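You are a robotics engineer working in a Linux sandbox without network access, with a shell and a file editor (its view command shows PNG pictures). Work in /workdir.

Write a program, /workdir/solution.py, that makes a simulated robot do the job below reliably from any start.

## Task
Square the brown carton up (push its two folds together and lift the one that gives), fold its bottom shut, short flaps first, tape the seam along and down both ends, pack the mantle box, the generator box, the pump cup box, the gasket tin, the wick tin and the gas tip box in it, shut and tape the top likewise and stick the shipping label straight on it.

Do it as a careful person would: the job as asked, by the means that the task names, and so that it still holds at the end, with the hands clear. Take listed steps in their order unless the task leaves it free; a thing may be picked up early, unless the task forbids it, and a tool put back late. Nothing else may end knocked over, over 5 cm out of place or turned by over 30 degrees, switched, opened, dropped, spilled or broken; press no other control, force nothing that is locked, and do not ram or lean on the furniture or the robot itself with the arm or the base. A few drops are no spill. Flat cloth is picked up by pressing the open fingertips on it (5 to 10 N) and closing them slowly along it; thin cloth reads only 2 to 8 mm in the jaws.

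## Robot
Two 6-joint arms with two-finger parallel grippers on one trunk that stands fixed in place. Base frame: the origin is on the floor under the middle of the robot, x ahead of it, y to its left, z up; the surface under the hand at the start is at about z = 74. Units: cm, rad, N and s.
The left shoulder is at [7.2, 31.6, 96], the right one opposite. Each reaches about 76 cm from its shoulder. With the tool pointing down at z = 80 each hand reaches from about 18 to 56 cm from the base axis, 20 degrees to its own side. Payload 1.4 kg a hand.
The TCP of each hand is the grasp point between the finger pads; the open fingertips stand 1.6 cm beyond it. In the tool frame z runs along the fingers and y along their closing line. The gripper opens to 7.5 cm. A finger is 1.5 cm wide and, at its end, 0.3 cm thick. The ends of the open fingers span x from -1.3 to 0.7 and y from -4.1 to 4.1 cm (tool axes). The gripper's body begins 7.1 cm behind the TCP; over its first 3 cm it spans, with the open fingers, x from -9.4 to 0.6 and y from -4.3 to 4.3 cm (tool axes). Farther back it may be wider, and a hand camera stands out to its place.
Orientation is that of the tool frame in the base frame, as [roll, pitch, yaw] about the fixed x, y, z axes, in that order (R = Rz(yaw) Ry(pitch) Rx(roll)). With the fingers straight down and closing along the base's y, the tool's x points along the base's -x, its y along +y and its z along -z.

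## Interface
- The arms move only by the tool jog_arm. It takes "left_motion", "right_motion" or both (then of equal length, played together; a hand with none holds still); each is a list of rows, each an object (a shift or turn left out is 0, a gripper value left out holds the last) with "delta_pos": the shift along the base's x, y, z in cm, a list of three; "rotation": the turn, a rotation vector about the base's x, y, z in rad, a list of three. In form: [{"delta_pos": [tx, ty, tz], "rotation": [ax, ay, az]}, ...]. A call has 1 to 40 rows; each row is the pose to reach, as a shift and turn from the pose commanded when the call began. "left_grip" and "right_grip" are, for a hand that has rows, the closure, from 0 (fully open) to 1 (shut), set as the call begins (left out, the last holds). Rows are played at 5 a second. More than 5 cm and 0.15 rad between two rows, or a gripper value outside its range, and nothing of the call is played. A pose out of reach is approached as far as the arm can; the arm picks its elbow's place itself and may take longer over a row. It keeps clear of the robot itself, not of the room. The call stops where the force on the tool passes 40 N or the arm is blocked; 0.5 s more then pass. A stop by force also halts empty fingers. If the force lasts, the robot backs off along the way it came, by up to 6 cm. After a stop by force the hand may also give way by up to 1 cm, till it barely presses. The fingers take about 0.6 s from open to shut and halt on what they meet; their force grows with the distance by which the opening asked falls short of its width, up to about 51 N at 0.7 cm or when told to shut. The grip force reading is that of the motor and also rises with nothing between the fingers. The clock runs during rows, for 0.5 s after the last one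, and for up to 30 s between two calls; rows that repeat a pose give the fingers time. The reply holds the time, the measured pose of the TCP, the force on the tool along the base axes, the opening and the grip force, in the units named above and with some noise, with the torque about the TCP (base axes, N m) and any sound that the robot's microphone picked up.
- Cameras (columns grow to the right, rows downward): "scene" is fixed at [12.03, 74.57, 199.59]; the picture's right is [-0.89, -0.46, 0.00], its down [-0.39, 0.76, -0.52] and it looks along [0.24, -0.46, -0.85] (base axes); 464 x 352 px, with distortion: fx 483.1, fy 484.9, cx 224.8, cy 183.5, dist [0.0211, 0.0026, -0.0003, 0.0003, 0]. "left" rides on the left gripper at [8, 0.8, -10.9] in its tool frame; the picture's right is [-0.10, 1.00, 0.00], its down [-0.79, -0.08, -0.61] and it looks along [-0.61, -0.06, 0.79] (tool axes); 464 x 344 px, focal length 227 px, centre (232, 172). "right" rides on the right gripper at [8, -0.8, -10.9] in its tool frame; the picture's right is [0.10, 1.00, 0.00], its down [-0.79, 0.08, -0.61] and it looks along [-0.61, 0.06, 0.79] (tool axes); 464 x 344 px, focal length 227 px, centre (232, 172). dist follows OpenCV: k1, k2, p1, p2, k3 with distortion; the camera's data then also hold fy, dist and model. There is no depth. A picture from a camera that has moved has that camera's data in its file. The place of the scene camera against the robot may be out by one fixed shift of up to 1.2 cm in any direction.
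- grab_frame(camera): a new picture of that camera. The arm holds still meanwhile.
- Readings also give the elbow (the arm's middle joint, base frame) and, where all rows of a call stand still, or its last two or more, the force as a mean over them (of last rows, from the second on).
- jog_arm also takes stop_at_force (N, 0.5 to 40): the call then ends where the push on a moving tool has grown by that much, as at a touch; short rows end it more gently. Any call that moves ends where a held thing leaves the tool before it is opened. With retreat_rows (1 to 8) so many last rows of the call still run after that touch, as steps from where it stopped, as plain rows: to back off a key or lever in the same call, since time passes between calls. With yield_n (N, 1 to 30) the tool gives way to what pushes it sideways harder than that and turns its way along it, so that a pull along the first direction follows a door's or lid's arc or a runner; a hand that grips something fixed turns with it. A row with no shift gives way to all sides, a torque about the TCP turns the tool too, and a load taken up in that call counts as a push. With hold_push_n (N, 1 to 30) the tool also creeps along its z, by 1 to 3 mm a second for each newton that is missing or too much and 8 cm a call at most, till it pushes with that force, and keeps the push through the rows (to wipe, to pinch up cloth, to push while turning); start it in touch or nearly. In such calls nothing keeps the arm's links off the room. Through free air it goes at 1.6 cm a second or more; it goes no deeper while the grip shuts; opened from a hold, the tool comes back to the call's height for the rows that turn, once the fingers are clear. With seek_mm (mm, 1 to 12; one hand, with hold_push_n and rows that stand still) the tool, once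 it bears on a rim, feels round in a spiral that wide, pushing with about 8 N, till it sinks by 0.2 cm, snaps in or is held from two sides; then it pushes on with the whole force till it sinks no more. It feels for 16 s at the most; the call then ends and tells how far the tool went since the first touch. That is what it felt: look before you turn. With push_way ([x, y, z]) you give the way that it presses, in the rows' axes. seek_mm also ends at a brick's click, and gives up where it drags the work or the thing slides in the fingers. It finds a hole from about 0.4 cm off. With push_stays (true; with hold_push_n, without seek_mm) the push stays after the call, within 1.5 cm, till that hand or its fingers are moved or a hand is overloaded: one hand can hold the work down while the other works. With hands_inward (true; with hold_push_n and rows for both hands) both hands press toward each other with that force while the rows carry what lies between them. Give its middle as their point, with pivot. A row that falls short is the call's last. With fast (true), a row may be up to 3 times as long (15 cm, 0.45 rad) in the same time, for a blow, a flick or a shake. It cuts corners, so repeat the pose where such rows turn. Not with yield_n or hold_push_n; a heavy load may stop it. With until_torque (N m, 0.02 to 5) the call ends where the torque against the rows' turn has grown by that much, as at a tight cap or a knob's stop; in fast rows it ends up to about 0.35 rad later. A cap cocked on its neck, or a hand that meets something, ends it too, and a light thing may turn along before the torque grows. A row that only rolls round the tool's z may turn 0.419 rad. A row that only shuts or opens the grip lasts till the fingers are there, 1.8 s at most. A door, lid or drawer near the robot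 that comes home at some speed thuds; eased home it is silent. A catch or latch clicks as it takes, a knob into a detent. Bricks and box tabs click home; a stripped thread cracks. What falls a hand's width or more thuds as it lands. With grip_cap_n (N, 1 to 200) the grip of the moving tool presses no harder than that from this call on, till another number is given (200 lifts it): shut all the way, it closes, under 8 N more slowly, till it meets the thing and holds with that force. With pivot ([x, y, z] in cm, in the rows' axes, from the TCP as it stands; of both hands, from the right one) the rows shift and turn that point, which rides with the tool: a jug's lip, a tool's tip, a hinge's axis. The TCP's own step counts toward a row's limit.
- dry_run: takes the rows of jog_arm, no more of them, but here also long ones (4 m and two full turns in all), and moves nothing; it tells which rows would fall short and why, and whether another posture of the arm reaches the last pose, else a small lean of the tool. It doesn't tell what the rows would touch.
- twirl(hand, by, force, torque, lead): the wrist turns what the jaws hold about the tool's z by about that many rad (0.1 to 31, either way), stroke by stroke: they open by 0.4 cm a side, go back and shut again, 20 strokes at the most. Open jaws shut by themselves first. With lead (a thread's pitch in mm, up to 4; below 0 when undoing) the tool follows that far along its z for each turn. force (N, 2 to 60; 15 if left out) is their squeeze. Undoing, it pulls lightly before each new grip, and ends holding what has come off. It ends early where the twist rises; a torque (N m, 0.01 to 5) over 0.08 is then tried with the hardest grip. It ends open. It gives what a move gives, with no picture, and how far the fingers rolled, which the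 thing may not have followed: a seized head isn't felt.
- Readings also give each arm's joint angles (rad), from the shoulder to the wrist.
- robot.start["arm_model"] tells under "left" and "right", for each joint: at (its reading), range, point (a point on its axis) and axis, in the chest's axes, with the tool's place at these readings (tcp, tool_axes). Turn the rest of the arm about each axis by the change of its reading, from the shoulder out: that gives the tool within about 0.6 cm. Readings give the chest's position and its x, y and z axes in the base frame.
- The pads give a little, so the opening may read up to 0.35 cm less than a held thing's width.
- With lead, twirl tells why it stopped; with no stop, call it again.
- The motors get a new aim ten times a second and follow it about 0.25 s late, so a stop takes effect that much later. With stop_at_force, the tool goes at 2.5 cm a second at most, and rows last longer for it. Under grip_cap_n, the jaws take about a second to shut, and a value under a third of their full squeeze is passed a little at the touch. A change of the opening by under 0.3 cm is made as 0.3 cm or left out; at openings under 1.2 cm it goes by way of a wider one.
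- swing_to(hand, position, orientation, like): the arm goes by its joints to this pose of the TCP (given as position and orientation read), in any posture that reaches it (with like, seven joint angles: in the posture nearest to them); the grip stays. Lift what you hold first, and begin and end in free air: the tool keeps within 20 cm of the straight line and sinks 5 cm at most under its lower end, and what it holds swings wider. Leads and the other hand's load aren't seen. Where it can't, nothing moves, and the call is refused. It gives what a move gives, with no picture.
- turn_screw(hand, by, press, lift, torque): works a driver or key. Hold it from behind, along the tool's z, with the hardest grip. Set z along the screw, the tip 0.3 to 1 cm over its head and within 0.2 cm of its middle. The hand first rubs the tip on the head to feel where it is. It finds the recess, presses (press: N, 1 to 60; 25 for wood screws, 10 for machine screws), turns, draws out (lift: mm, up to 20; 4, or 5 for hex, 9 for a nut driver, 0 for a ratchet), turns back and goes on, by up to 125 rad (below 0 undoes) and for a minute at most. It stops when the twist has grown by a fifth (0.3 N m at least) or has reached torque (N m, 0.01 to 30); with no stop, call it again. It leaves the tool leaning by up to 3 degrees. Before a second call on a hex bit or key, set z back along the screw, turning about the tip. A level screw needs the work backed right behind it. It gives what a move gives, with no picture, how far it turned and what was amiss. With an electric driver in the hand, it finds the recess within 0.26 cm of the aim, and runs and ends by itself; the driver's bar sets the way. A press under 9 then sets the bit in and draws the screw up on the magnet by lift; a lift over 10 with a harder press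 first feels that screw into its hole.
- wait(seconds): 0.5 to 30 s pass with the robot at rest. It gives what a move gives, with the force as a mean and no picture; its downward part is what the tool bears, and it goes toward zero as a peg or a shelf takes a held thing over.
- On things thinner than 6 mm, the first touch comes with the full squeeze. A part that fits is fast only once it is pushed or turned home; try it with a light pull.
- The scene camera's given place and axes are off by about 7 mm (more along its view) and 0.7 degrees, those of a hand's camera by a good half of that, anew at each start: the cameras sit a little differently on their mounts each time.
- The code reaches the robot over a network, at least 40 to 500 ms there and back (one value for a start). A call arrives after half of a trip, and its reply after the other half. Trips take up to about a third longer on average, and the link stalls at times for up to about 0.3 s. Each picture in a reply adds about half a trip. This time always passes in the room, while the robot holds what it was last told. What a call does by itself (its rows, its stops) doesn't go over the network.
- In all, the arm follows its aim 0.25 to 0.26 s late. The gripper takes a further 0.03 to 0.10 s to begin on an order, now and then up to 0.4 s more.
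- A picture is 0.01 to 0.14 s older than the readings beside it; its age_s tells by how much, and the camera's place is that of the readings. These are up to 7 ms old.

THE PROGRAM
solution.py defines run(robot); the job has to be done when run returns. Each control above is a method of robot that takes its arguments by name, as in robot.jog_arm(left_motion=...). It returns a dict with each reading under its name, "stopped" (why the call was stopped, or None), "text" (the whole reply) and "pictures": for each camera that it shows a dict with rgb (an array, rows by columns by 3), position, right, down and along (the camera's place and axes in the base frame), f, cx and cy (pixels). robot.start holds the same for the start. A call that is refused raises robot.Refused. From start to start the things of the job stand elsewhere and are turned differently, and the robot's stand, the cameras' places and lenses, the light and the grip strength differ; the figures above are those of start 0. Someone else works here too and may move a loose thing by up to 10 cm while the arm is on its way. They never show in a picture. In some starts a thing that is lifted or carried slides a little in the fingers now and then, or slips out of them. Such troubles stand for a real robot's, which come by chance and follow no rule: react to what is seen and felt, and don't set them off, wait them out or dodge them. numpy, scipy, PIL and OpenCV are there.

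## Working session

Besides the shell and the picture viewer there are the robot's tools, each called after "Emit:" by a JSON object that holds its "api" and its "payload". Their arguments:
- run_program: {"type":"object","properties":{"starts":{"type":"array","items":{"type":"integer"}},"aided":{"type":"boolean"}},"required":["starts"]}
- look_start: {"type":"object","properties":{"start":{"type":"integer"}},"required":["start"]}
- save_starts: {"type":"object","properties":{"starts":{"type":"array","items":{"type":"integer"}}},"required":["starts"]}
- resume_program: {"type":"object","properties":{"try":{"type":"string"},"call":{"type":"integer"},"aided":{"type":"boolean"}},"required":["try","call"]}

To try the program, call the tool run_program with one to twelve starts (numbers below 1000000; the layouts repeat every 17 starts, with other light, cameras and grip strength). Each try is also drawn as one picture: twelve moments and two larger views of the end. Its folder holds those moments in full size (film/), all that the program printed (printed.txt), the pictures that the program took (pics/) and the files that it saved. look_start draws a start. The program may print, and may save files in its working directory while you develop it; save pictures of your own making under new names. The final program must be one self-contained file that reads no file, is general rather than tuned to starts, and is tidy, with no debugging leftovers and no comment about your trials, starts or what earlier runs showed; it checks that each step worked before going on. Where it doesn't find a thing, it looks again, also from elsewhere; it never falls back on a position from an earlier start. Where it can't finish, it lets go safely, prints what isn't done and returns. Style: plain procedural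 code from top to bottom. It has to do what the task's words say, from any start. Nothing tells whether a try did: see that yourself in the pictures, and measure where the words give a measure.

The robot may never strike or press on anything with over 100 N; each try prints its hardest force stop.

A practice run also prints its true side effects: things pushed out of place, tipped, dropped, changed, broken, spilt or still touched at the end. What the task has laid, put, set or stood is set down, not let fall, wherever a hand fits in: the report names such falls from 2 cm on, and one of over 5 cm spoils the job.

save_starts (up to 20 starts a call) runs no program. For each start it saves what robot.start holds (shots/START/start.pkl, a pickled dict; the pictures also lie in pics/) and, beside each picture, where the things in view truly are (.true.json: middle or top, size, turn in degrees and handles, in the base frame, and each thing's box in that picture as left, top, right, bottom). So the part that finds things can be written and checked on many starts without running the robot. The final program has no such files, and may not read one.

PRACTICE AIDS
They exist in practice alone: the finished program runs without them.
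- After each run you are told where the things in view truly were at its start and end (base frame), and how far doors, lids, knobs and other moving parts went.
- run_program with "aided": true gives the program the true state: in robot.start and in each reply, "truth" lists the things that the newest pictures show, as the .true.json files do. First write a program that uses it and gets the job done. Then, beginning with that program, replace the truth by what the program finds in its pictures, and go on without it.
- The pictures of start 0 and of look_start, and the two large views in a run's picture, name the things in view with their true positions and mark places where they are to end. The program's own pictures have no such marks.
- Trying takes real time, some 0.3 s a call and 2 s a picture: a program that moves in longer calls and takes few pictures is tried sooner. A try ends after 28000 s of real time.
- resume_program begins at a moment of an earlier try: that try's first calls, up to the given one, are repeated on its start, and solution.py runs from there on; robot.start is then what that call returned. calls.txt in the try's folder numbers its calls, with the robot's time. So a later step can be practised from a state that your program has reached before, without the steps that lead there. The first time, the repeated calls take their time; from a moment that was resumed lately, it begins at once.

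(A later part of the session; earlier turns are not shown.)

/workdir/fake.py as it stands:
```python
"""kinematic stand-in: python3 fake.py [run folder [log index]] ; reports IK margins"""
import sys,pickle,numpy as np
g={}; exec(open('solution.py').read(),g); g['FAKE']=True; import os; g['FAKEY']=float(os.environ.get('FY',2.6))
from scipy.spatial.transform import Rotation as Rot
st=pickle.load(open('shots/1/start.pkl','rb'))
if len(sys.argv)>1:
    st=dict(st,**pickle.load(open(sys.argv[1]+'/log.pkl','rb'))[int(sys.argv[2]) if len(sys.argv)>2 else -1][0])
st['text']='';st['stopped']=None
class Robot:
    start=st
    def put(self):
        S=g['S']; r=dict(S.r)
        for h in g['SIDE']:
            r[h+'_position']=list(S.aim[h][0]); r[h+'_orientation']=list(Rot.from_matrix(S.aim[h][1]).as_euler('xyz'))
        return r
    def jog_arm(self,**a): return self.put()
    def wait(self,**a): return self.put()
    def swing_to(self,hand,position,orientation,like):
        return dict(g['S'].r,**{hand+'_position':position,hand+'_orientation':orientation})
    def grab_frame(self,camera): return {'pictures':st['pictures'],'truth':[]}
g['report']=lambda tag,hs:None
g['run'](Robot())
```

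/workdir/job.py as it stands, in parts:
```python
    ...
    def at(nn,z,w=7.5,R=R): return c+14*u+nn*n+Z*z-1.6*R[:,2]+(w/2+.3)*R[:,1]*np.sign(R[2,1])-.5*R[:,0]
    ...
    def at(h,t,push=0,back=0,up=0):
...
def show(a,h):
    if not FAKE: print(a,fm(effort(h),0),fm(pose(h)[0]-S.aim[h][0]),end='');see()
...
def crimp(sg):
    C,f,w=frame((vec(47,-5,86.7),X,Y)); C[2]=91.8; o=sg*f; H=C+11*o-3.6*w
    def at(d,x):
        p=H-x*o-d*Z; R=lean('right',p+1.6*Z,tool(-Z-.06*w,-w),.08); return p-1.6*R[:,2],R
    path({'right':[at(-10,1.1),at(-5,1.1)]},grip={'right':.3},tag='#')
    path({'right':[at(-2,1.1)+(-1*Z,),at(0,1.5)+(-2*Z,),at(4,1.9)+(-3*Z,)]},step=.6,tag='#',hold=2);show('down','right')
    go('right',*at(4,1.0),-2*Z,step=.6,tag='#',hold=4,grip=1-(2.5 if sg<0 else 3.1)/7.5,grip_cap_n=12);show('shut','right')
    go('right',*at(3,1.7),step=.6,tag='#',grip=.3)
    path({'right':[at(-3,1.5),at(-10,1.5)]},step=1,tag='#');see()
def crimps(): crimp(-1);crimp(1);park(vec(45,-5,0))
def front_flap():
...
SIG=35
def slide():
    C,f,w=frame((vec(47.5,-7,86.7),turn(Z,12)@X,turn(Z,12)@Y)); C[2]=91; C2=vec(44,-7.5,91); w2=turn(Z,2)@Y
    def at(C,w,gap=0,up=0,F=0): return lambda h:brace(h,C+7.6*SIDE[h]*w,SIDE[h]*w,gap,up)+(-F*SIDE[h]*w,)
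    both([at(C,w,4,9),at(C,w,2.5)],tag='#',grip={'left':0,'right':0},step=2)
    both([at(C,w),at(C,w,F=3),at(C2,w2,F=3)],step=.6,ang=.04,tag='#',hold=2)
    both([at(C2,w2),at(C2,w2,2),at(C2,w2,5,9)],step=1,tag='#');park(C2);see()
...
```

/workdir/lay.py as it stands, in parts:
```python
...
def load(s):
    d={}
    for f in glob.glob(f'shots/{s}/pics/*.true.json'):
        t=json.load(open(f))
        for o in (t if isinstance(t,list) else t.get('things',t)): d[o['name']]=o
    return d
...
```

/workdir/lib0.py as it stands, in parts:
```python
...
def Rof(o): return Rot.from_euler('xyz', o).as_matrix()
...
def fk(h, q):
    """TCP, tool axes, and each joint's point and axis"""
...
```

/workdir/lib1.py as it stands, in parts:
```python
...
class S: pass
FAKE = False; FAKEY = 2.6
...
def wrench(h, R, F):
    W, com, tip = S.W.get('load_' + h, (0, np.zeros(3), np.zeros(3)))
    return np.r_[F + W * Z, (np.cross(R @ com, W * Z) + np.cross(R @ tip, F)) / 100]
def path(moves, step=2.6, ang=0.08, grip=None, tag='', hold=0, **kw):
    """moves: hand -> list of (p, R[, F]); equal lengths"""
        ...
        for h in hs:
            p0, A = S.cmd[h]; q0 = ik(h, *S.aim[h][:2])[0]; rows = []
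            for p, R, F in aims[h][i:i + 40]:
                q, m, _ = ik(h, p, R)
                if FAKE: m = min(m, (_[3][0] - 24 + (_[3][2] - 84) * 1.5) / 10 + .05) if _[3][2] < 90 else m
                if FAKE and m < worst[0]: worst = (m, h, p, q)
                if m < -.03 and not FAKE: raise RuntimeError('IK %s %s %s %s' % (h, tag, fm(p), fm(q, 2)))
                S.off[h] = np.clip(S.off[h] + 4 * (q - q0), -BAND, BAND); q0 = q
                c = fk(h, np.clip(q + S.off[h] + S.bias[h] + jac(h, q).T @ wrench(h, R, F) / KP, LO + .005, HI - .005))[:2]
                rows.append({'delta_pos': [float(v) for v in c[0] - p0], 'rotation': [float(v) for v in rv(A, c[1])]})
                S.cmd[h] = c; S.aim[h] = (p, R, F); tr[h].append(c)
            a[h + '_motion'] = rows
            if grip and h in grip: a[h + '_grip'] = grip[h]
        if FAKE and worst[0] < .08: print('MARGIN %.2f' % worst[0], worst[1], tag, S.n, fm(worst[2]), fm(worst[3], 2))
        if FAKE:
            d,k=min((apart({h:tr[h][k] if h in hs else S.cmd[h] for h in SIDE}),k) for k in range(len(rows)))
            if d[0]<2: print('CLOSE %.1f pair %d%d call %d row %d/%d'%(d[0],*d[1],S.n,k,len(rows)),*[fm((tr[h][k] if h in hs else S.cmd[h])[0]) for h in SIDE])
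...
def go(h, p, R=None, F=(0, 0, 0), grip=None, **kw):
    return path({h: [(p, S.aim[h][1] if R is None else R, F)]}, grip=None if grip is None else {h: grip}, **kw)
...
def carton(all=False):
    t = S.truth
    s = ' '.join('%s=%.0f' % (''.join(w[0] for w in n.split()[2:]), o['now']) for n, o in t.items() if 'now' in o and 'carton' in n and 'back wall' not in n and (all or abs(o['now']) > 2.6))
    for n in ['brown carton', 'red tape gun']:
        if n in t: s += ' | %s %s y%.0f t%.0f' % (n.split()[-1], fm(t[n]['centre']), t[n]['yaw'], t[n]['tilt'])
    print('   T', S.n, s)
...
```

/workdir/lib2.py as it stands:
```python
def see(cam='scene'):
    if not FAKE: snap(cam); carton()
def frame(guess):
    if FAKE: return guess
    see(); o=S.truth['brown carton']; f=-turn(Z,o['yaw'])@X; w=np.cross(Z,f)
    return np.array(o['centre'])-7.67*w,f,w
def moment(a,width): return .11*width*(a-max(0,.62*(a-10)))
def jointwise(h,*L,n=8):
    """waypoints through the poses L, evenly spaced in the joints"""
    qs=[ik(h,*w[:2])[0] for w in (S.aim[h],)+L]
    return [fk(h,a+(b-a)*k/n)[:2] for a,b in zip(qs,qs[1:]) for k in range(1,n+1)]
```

View /workdir/v/m.png

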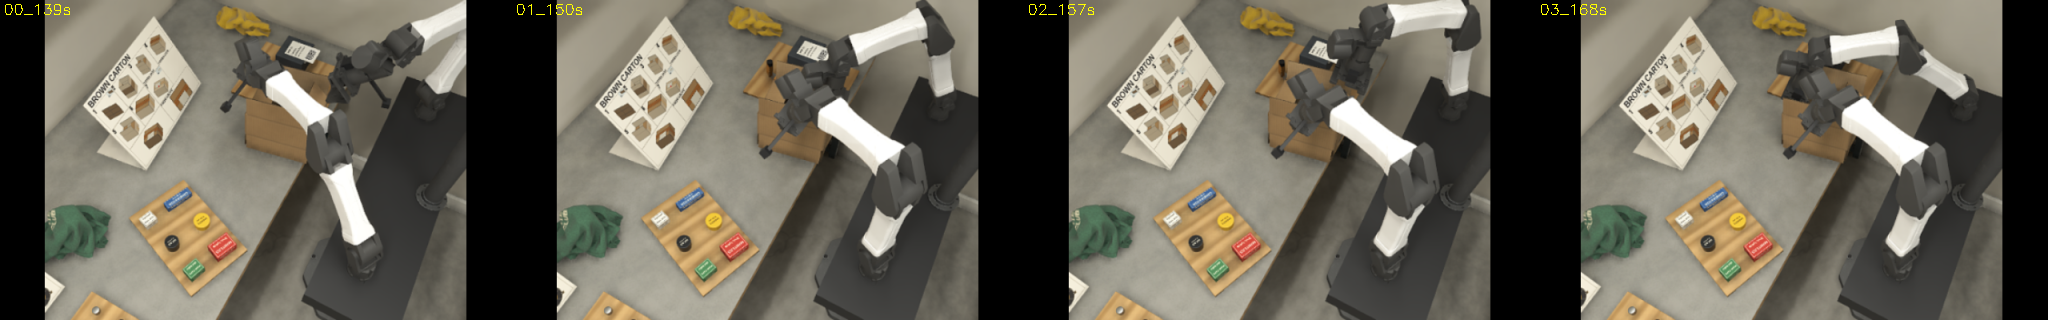

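```bash
cd /workdir; python3 - <<'E'
s=open('job.py').read()
s=s.replace("""    path({'right':[at(-2,1.1)+(-1*Z,),at(0,1.5)+(-2*Z,),at(4,1.9)+(-3*Z,)]},step=.6,tag='#',hold=2);show('down','right')""",
"""    go('right',*at(-1.2,1.1),-2*Z,step=.6,tag='#'); go('right',*at(-1.2,1.1),-2*Z,grip=0,hold=2,tag='#')
    go('right',*at(4,1.2),-3*Z,step=.6,tag='#',hold=2);show('down','right')""")
s=s.replace("(2.5 if sg<0 else 3.1)","(2.7 if sg<0 else 3.0)")
open('job.py','w').write(s)
s=open('lib1.py').read()
s=s.replace("    return np.r_[F + W * Z,","    W = S.W.get('carry_' + h, 0)\n    return np.r_[F + W * Z,")
s=s.replace("                c = fk(h, np.clip(","                W = S.W.get('carry_' + h, 0); S.W['carry_' + h] = W + np.clip(S.W.get('load_' + h, (0,))[0] - W, -.7, .7)\n                c = fk(h, np.clip(")
open('lib1.py','w').write(s)
E
python3 mk.py runs/067_start1 near_flap slide | tail -1
```

```text
resume call 60
```

Emit:
{"api": "resume_program", "payload": {"try": "runs/067_start1", "call": 60, "aided": true}}

```text
start 1: the program ran to its end; ended at 242 s after 56 calls; force stops 0; side effects: none; picture: runs/070_start1/film.png
truly, at the start (base frame, cm): brown carton middle [51.4, 10.1, 74.2], turned -88.0 degrees; mantle box middle [43.4, 39.2, 76.7], turned 67.0 degrees; brown carton inside top [46.9, 9.9, 81.8], turned -88.0 degrees; generator box middle [63.7, 32.1, 76.4], turned 68.0 degrees; pump cup box middle [47.1, 49.1, 76.6], turned 72.0 degrees; gasket tin middle [53.0, 35.1, 76.4], turned 67.0 degrees; wick tin middle [56.9, 45.4, 76.8], turned 72.0 degrees; gas tip box middle [67.6, 42.4, 76.5], turned 72.0 degrees; shipping label middle [54.4, -39.9, 82.7], turned -89.0 degrees; brown carton back bottom flap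 middle [43.0, -5.2, 75.1], turned to 0.0 degrees (shut 90.0, open 0.0); brown carton front bottom flap middle [42.5, 9.8, 74.2], turned to 0.0 degrees (shut 90.0, open 0.0); brown carton left bottom flap middle [42.8, 13.3, 74.8], turned to 0.0 degrees (shut 90.0, open 0.0); brown carton back wall middle [51.9, -4.9, 75.1], turned to 178.0 degrees (shut 90.0, open 0.0); brown carton left wall middle [51.3, 13.6, 74.8], turned to 2.0 degrees (shut 90.0, open 0.0); brown carton back top flap middle [60.7, -4.7, 75.1], turned to 0.0 degrees (shut 90.0, open 0.0); red tape gun middle [53.5, -24.4, 78.1], turned 1.0 degrees
truly, at the end (base frame, cm): brown carton middle [56.7, 1.3, 86.6], turned -174.0 degrees; mantle box middle [43.4, 39.2, 76.7], turned 67.0 degrees; brown carton inside top [57.5, -6.4, 91.1], turned -174.0 degrees; generator box middle [63.7, 32.1, 76.4], turned 68.0 degrees; pump cup box middle [47.1, 49.1, 76.6], turned 72.0 degrees; gasket tin middle [53.0, 35.1, 76.4], turned 67.0 degrees; wick tin middle [56.9, 45.4, 76.8], turned 72.0 degrees; gas tip box middle [67.6, 42.4, 76.5], turned 72.0 degrees; shipping label middle [54.4, -39.9, 82.7], turned -89.0 degrees; brown carton front bottom flap middle [56.7, 0.9, 95.5], turned to 5.5 degrees (shut 90.0, open 0.0); brown carton back bottom flap middle [57.8, -13.9, 95.5], turned to 1.8 degrees (shut 90.0, open 0.0); brown carton right bottom flap middle [49.8, -7.3, 92.4], turned to 73.2 degrees (shut 90.0, open 0.0); brown carton right wall middle [46.1, -7.6, 86.6], turned to 88.0 degrees (shut 90.0, open 0.0); brown carton back wall middle [57.8, -14.1, 86.6], turned to 92.0 degrees (shut 90.0, open 0.0); red tape gun middle [53.5, -24.4, 78.1], turned 1.0 degrees; brown carton left bottom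 flap middle [64.6, -5.5, 91.8], turned to 82.3 degrees (shut 90.0, open 0.0)
truly, parts that move: brown carton back bottom flap turns from 90 (shut) to 0 (open) degrees: 0 at the start, -6.3 to 14.2 on the way, 1.8 at the end; brown carton front bottom flap turns from 90 (shut) to 0 (open) degrees: 0 at the start, 0 to 18.3 on the way, 5.5 at the end; brown carton left bottom flap turns from 90 (shut) to 0 (open) degrees: 0 at the start, 0 to 145.3 on the way, 82.3 at the end; brown carton back wall turns from 90 (shut) to 0 (open) degrees: 178 at the start, 88.9 to 178 on the way, 92 at the end; brown carton left wall turns from 90 (shut) to 0 (open) degrees: 2 at the start, 2 to 88.3 on the way, 88 at the end; brown carton back top flap turns from 90 (shut) to 0 (open) degrees: 0 at the start, 0 to 0 on the way, 0 at the end; brown carton right bottom flap turns from 90 (shut) to 0 (open) degrees: 44.4 at the start, 44.4 to 129.5 on the way, 73.2 at the end; brown carton right wall turns from 90 (shut) to 0 (open) degrees: 87.2 at the start, 87.2 to 91.1 on the way, 88 at the end
-- crimps 60
   T 61 bbf=-6 rbf=44 lbf=68 rw=87 lw=87 | carton [44.7 0.8 86.6] y-170 t90 | gun [53.5 -24.4 78.1] y1 t0
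down [-0 -0 -4] [0.1 0.1 0.1]   T 66 rbf=127 rw=87 bbf=-6 lbf=68 | carton [45.6 0.8 86.6] y-170 t90
shut [-1 0 -1] [0.3 0.3 -0.0]   T 68 rbf=130 rw=87 bbf=-6 lbf=68 | carton [44.9 0.5 86.6] y-172 t90
   T 71 rbf=74 bbf=-6 rw=87 lbf=67 lw=87 | carton [44.6 0.5 86.6] y-170 t90
   T 72 rbf=74 bbf=-6 rw=87 lbf=67 lw=87 | carton [44.6 0.5 86.6] y-170 t90
down [1 0 -3] [-0.4 -0.2 -0.3]   T 77 lbf=139 lw=87 bbf=-6 rbf=73 | carton [44.0 0.5 86.6] y-171 t90 | gun [53.5 -24.4 78.1] y1 t0
shut [0 0 -1] [-0.4 -0.1 -0.8]   T 79 lbf=145 lw=88 bbf=-6 rbf=73 | carton [44.4 0.5 86.6] y-169 t90
   T 82 bbf=-6 rbf=73 lbf=94 rw=87 lw=87 | carton [54.1 1.7 86.6] y-168 t90
-- front_flap 83
   T 84 bbf=-6 rbf=73 rw=87 | carton [54.1 1.7 86.6] y-168 t90 | gun [53.5 -24.4 78.1] y1 t0
15 [1 -7 -3] [-1.1 -0.7 -1.5]   T 88 fbf=17 bbf=-6 rbf=73 lbf=94 lw=87 rw=87 | carton [54.0 1.8 86.9] y-168 t91
30 [4 -9 -6] [-0.6 0.2 -1.3]   T 90 fbf=17 bbf=-6 rbf=73 lbf=94 lw=87 rw=87 | carton [54.0 1.4 87.3] y-168 t93
60 [1 -6 -2] [-1.6 3.0 -4.3]   T 92 fbf=9 bbf=-5 rbf=73 lbf=89 rw=87 | carton [54.5 0.4 86.8] y-169 t91
102 [4 -4 -8] [-0.9 3.2 0.1]   T 94 fbf=18 bbf=-3 rbf=73 lbf=89 rw=87 | carton [55.6 -0.6 87.5] y-170 t94 | gun [53.5 -24.4 78.1] y1 t0
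-- back_flap 96
   T 97 bbf=-4 fbf=7 rbf=73 rw=87 lbf=89 | carton [55.5 0.4 86.6] y-171 t90 | gun [53.5 -24.4 78.1] y1 t0
15 [-0 9 -4] [-0.9 0.1 -1.5]   T 101 bbf=13 fbf=7 rbf=74 lbf=82 rw=91 | carton [55.5 0.5 86.6] y-172 t90
30 [0 11 -4] [-0.5 -1.1 -2.0]   T 103 bbf=13 fbf=7 rbf=74 lbf=82 rw=91 | carton [55.5 0.7 86.6] y-172 t90
60 [0 8 -5] [-0.3 -3.0 -2.2]   T 105 bbf=12 fbf=7 rbf=74 lbf=82 rw=91 ftf=4 | carton [55.5 1.5 86.6] y-171 t90
102 [4 4 -12] [0.0 -4.2 1.4]   T 107 bbf=14 fbf=6 rbf=74 lbf=83 ftf=8 rw=91 | carton [55.9 2.7 86.6] y-172 t90
   T 110 fbf=6 rbf=73 lbf=82 rw=88 | carton [56.1 3.3 86.6] y-171 t90 | gun [53.5 -24.4 78.1] y1 t0
-- slide 110
   T 111 fbf=6 rbf=73 lbf=82 rw=88 | carton [56.1 3.3 86.6] y-171 t90 | gun [53.5 -24.4 78.1] y1 t0
   T 116 fbf=6 rbf=73 rw=88 lbf=82 | carton [56.7 1.3 86.6] y-174 t90 | gun [53.5 -24.4 78.1] y1 t0
```

```bash
cd /workdir; cat > lg.py <<'E'
import sys,pickle,glob
exec(open('lib0.py').read())
L=pickle.load(open(glob.glob('runs/%s_*'%sys.argv[1])[0]+'/log.pkl','rb')); h={'l':'left','r':'right'}[sys.argv[2]]
for i in range(int(sys.argv[3]),min(len(L),int(sys.argv[4]))):
    r,c,a=L[i]; p=np.array(r[h+'_position']); print(i,'%.1f'%r['clock'],p.round(1),(p-a[h][0]).round(1),Rof(r[h+'_orientation'])[:,2],r[h+'_gripper_width'],r[h+'_gripper_force'],np.round(r[h+'_contact_force']))
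E
python3 lg.py 070 r 0 16
```

```text
0 144.9 [ 36.8 -12.   98.3] [-0.1 -0.  -0.1] [ 0.01 -0.06 -1.  ] 5.25 0.1 [-6. -3. -2.]
1 147.0 [ 37.2 -11.7  94.5] [ 0.3  0.2 -0.1] [ 0.03 -0.05 -1.  ] 5.25 0.2 [2. 2. 5.]
2 148.6 [ 37.  -11.8  94.4] [ 0.1  0.1 -0.2] [ 0.02 -0.05 -1.  ] 7.45 0.1 [-2. -1.  4.]
3 151.5 [ 37.1 -11.8  89.4] [0.1 0.1 0.1] [ 0.02 -0.05 -1.  ] 7.46 0.1 [-0.  2.  4.]
4 153.7 [ 37.1 -11.6  89.4] [ 0.3  0.3 -0. ] [ 0.03 -0.05 -1.  ] 5.12 0.0 [-0. -1.  2.]
5 155.4 [ 37.6 -11.9  90.2] [ 0.1 -0.  -0.2] [ 0.01 -0.06 -1.  ] 5.31 1.3 [-5. -2. -2.]
6 158.9 [ 37.  -11.9 103.2] [-0.1  0.1 -0.1] [ 0.16  0.03 -0.99] 5.28 0.1 [ 2.  0. -2.]
7 162.3 [55.6 -9.1 98.3] [-0. -0.  0.] [ 0.39  0.1  -0.92] 5.28 0.0 [-13.  -7.  -5.]
8 164.5 [55.4 -9.  94.3] [-0.3 -0.1 -0.2] [ 0.31  0.07 -0.95] 5.28 0.0 [-1. -0.  2.]
9 166.9 [55.7 -8.9 94.4] [-0.1  0.1 -0.1] [ 0.32  0.07 -0.94] 7.48 0.1 [-1.  0. -1.]
10 169.8 [55.4 -9.1 89. ] [-0.4 -0.2 -0.3] [ 0.25  0.04 -0.97] 7.48 0.0 [-2. -1.  4.]
11 172.2 [55.5 -9.1 88.6] [-0.4 -0.1 -0.8] [ 0.23  0.04 -0.97] 4.97 2.9 [-2. -0. -0.]
12 173.9 [54.9 -9.2 89.6] [-0.4 -0.1 -0.7] [ 0.24  0.04 -0.97] 5.26 0.9 [11.  6.  0.]
13 177.2 [ 55.2  -9.2 102.9] [ 0.   0.  -0.3] [ 0.46  0.14 -0.88] 5.24 0.1 [ 1.  0. -2.]
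14 179.8 [ 42.1 -24.  103.2] [ 0.1 -0.1  0.2] [ 0.34  0.42 -0.84] 5.24 0.0 [-0.  2. -1.]
15 184.1 [ 58.1 -17.3  92.1] [-0.   0.   0.1] [ 0.01  0.86 -0.51] 6.03 0.0 [-14.   2.  -2.]
```

```bash
cd /workdir; python3 - <<'E'
s=open('job.py').read()
a=s.index("    go('right',*at(-1.2,1.1),-2*Z,step=.6"); b=s.index("def crimps")
s=s[:a]+'''    for d,x,wd in ((-1.2,1.1,5.25),(-1.2,.9,6.4),(2.2,.9,6.4),(2.2,.9,4.4),(4.2,1,4.4),(4.2,.9,2.7 if sg<0 else 3),(2,1.2,4.6)):
        go('right',*at(d,x),-2.5*Z*(wd!=4.6),step=.6,tag='#',grip=1-wd/7.5,hold=3)
        if wd<4.5: show(wd,'right')
    path({'right':[at(-3,1.2),at(-10,1.2)]},step=1,tag='#');see()
'''+s[b:]
s=s.replace("def slide():\n","def slide():\n    if not FAKE: see(); assert all(S.truth.get('brown carton %s bottom flap'%k,{'now':50})['now']>35 for k in ('front','back'))\n")
open('job.py','w').write(s)
s=open('lib1.py').read()
s=s.replace("for n in ['brown carton', 'red tape gun']:","for n in ['brown carton'] + ['red tape gun'] * ('load_right' in S.W):")
s=s.replace("(all or abs(o['now']) > 2.6))","(all or abs(o['now']) > 2.6) and 'right wall' not in n)")
open('lib1.py','w').write(s)
E
python3 mk.py runs/067_start1 near_flap | tail -1
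```

```text
resume call 60
```

Emit:
{"api": "resume_program", "payload": {"try": "runs/067_start1", "call": 60, "aided": true}}

```text
start 1: the program crashed; ended at 238 s after 57 calls; force stops 0; side effects: none; picture: runs/071_start1/film.png
truly, at the start (base frame, cm): brown carton middle [51.4, 10.1, 74.2], turned -88.0 degrees; mantle box middle [43.4, 39.2, 76.7], turned 67.0 degrees; brown carton inside top [46.9, 9.9, 81.8], turned -88.0 degrees; generator box middle [63.7, 32.1, 76.4], turned 68.0 degrees; pump cup box middle [47.1, 49.1, 76.6], turned 72.0 degrees; gasket tin middle [53.0, 35.1, 76.4], turned 67.0 degrees; wick tin middle [56.9, 45.4, 76.8], turned 72.0 degrees; gas tip box middle [67.6, 42.4, 76.5], turned 72.0 degrees; shipping label middle [54.4, -39.9, 82.7], turned -89.0 degrees; brown carton back bottom flap middle [43.0, -5.2, 75.1], turned to 0.0 degrees (shut 90.0, open 0.0); brown carton front bottom flap middle [42.5, 9.8, 74.2], turned to 0.0 degrees (shut 90.0, open 0.0); brown carton left bottom flap middle [42.8, 13.3, 74.8], turned to 0.0 degrees (shut 90.0, open 0.0); brown carton back wall middle [51.9, -4.9, 75.1], turned to 178.0 degrees (shut 90.0, open 0.0); brown carton left wall middle [51.3, 13.6, 74.8], turned to 2.0 degrees (shut 90.0, open 0.0); brown carton back top flap middle [60.7, -4.7, 75.1], turned to 0.0 degrees (shut 90.0, open 0.0); red tape gun middle [53.5, -24.4, 78.1], turned 1.0 degrees
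truly, at the end (base frame, cm): brown carton middle [45.6, 3.1, 86.6], turned -168.0 degrees; mantle box middle [43.4, 39.2, 76.7], turned 67.0 degrees; generator box middle [63.7, 32.1, 76.4], turned 68.0 degrees; pump cup box middle [47.1, 49.1, 76.6], turned 72.0 degrees; gasket tin middle [53.0, 35.1, 76.4], turned 67.0 degrees; wick tin middle [56.9, 45.4, 76.8], turned 72.0 degrees; gas tip box middle [67.6, 42.4, 76.5], turned 72.0 degrees; shipping label middle [54.4, -39.9, 82.7], turned -89.0 degrees; brown carton front bottom flap middle [45.9, 1.5, 95.2], turned to 25.4 degrees (shut 90.0, open 0.0); brown carton back bottom flap middle [48.4, -11.1, 95.4], turned to 13.8 degrees (shut 90.0, open 0.0); brown carton left bottom flap middle [54.3, -2.8, 91.7], turned to 84.9 degrees (shut 90.0, open 0.0); brown carton right bottom flap middle [39.9, -6.0, 91.8], turned to 82.1 degrees (shut 90.0, open 0.0); brown carton back wall middle [48.6, -11.9, 86.6], turned to 90.7 degrees (shut 90.0, open 0.0); brown carton left wall middle [58.1, -2.1, 86.6], turned to 89.3 degrees (shut 90.0, open 0.0); brown carton right wall middle [36.2, -6.7, 86.6], turned to 89.3 degrees (shut 90.0, open 0.0); brown carton front top flap middle [45.6, 3.0, 77.8], turned to 1.4 degrees (shut 90.0, open 0.0)
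truly, parts that move: brown carton back bottom flap turns from 90 (shut) to 0 (open) degrees: 0 at the start, -6.3 to 31.9 on the way, 13.8 at the end; brown carton front bottom flap turns from 90 (shut) to 0 (open) degrees: 0 at the start, 0 to 60.4 on the way, 25.4 at the end; brown carton left bottom flap turns from 90 (shut) to 0 (open) degrees: 0 at the start, 0 to 149.5 on the way, 84.9 at the end; brown carton back wall turns from 90 (shut) to 0 (open) degrees: 178 at the start, 89.3 to 178 on the way, 90.7 at the end; brown carton left wall turns from 90 (shut) to 0 (open) degrees: 2 at the start, 2 to 90.7 on the way, 89.3 at the end; brown carton back top flap turns from 90 (shut) to 0 (open) degrees: 0 at the start, 0 to 0 on the way, 0 at the end; brown carton right bottom flap turns from 90 (shut) to 0 (open) degrees: 44.4 at the start, 44.4 to 147.2 on the way, 82.1 at the end; brown carton right wall turns from 90 (shut) to 0 (open) degrees: 87.2 at the start, 87.2 to 90.7 on the way, 89.3 at the end
4 0.9 86.6] y-169 t90
   T 75 bbf=-6 rbf=95 lbf=67 lw=87 | carton [44.4 0.9 86.6] y-169 t90
4.4 [1 0 -3] [-0.1 0.0 0.5]   T 81 lbf=122 lw=87 bbf=-6 rbf=80 | carton [44.8 0.8 86.6] y-168 t90
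4.4 [1 -0 -4] [0.0 0.1 1.0]   T 83 lbf=138 lw=87 bbf=-6 rbf=80 | carton [44.8 0.9 86.6] y-168 t90
84 # r p[56.2 -8.2 90.2] e[0.2 0.1 1.1] a[0 -1 -0] F[0 0 -0] w3.01 stopped in row 4 (right hand): the held thing left the tool; the commanded pose is now the measured one 
3 [0 0 0] [0.0 0.0 0.0]   T 85 lbf=150 lw=88 bbf=-6 rbf=80 | carton [44.3 0.7 86.6] y-168 t90
   T 88 lbf=85 bbf=-6 lw=88 rbf=80 | carton [45.2 0.7 86.6] y-168 t90
-- front_flap 89
   T 90 bbf=-6 rbf=80 lbf=85 | carton [45.2 0.7 86.6] y-168 t90
15 [1 -7 -3] [-0.3 -0.7 -0.7]   T 94 fbf=14 bbf=-5 rbf=80 lbf=85 lw=88 | carton [45.0 1.0 88.7] y-168 t98
30 [2 -7 -4] [-0.3 -0.4 -0.7]   T 96 fbf=24 bbf=-4 rbf=80 lbf=86 lw=89 | carton [45.0 0.8 88.8] y-169 t99
60 [3 -5 -6] [-0.1 0.9 -0.1]   T 98 fbf=26 bbf=-4 rbf=81 lbf=86 lw=88 | carton [45.9 -0.5 87.8] y-170 t96
102 [1 -3 -8] [0.7 1.5 1.1]   T 100 fbf=60 bbf=-4 rbf=86 lbf=89 lw=87 | carton [47.1 -0.2 86.6] y-170 t91
-- back_flap 102
   T 103 bbf=-4 fbf=30 rbf=81 lbf=88 lw=88 | carton [45.8 0.6 86.6] y-167 t90
15 [0 11 -7] [-0.8 -0.2 -1.2]   T 107 bbf=12 fbf=24 rbf=81 lbf=85 lw=89 | carton [46.0 0.7 86.6] y-167 t90
30 [-1 11 -5] [-0.2 -1.3 -1.6]   T 109 bbf=14 fbf=25 rbf=82 lbf=85 lw=89 | carton [46.0 0.7 86.6] y-167 t90
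60 [-1 9 -6] [0.5 -3.6 -1.8]   T 111 bbf=14 fbf=25 rbf=82 lbf=85 lw=89 | carton [46.0 0.9 86.6] y-167 t90
102 [1 6 -9] [1.0 -4.1 0.8]   T 113 bbf=32 fbf=20 rbf=84 lbf=86 ftf=5 lw=91 | carton [46.0 1.5 86.6] y-168 t90
   T 116 fbf=25 bbf=14 lbf=85 rbf=82 lw=89 | carton [45.6 3.1 86.6] y-168 t90
-- slide 116
   T 117 fbf=25 bbf=14 lbf=85 rbf=82 lw=89 | carton [45.6 3.1 86.6] y-168 t90
Traceback (most recent call last):
  File "solution.py", line 434, in run
    print('--',f.__name__,S.n); f()
                                ~^^
  File "solution.py", line 369, in slide
    if not FAKE: see(); assert all(S.truth.get('brown carton %s bottom flap'%k,{'now':50})['now']>35 for k in ('front','back'))
                               ~~~^^^^^^^^^^^^^^^^^^^^^^^^^^^^^^^^^^^^^^^^^^^^^^^^^^^^^^^^^^^^^^^^^^^^^^^^^^^^^^^^^^^^^^^^^^^^^
AssertionError
```

```bash
cd /workdir && ls && wc -l lib0.py lib1.py lib2.py job.py mk.py
```

```text
__pycache__
an1.py
an10.py
an2.py
an3.py
an4.py
an5.py
an6.py
an7.py
an8.py
an9.py
dry2.pkl
e1.py
e10.py
e11.py
e12.py
e13.py
e14.py
e15.py
e16.py
e17.py
e2.py
e20.py
e3.py
e4.py
e5.py
e6.py
e7.py
e8.py
e9.py
fake.py
job.py
job_a.py
kin.py
lay.py
lg.py
lib0.py
lib1.py
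lib2.py
mk.py
mk.sh
mont.py
pics
runs
shots
solution.py
start0
t1.png
t2.png
t3.png
v
warp.py
   87 lib0.py
  136 lib1.py
   11 lib2.py
  187 job.py
   23 mk.py
  444 total
```

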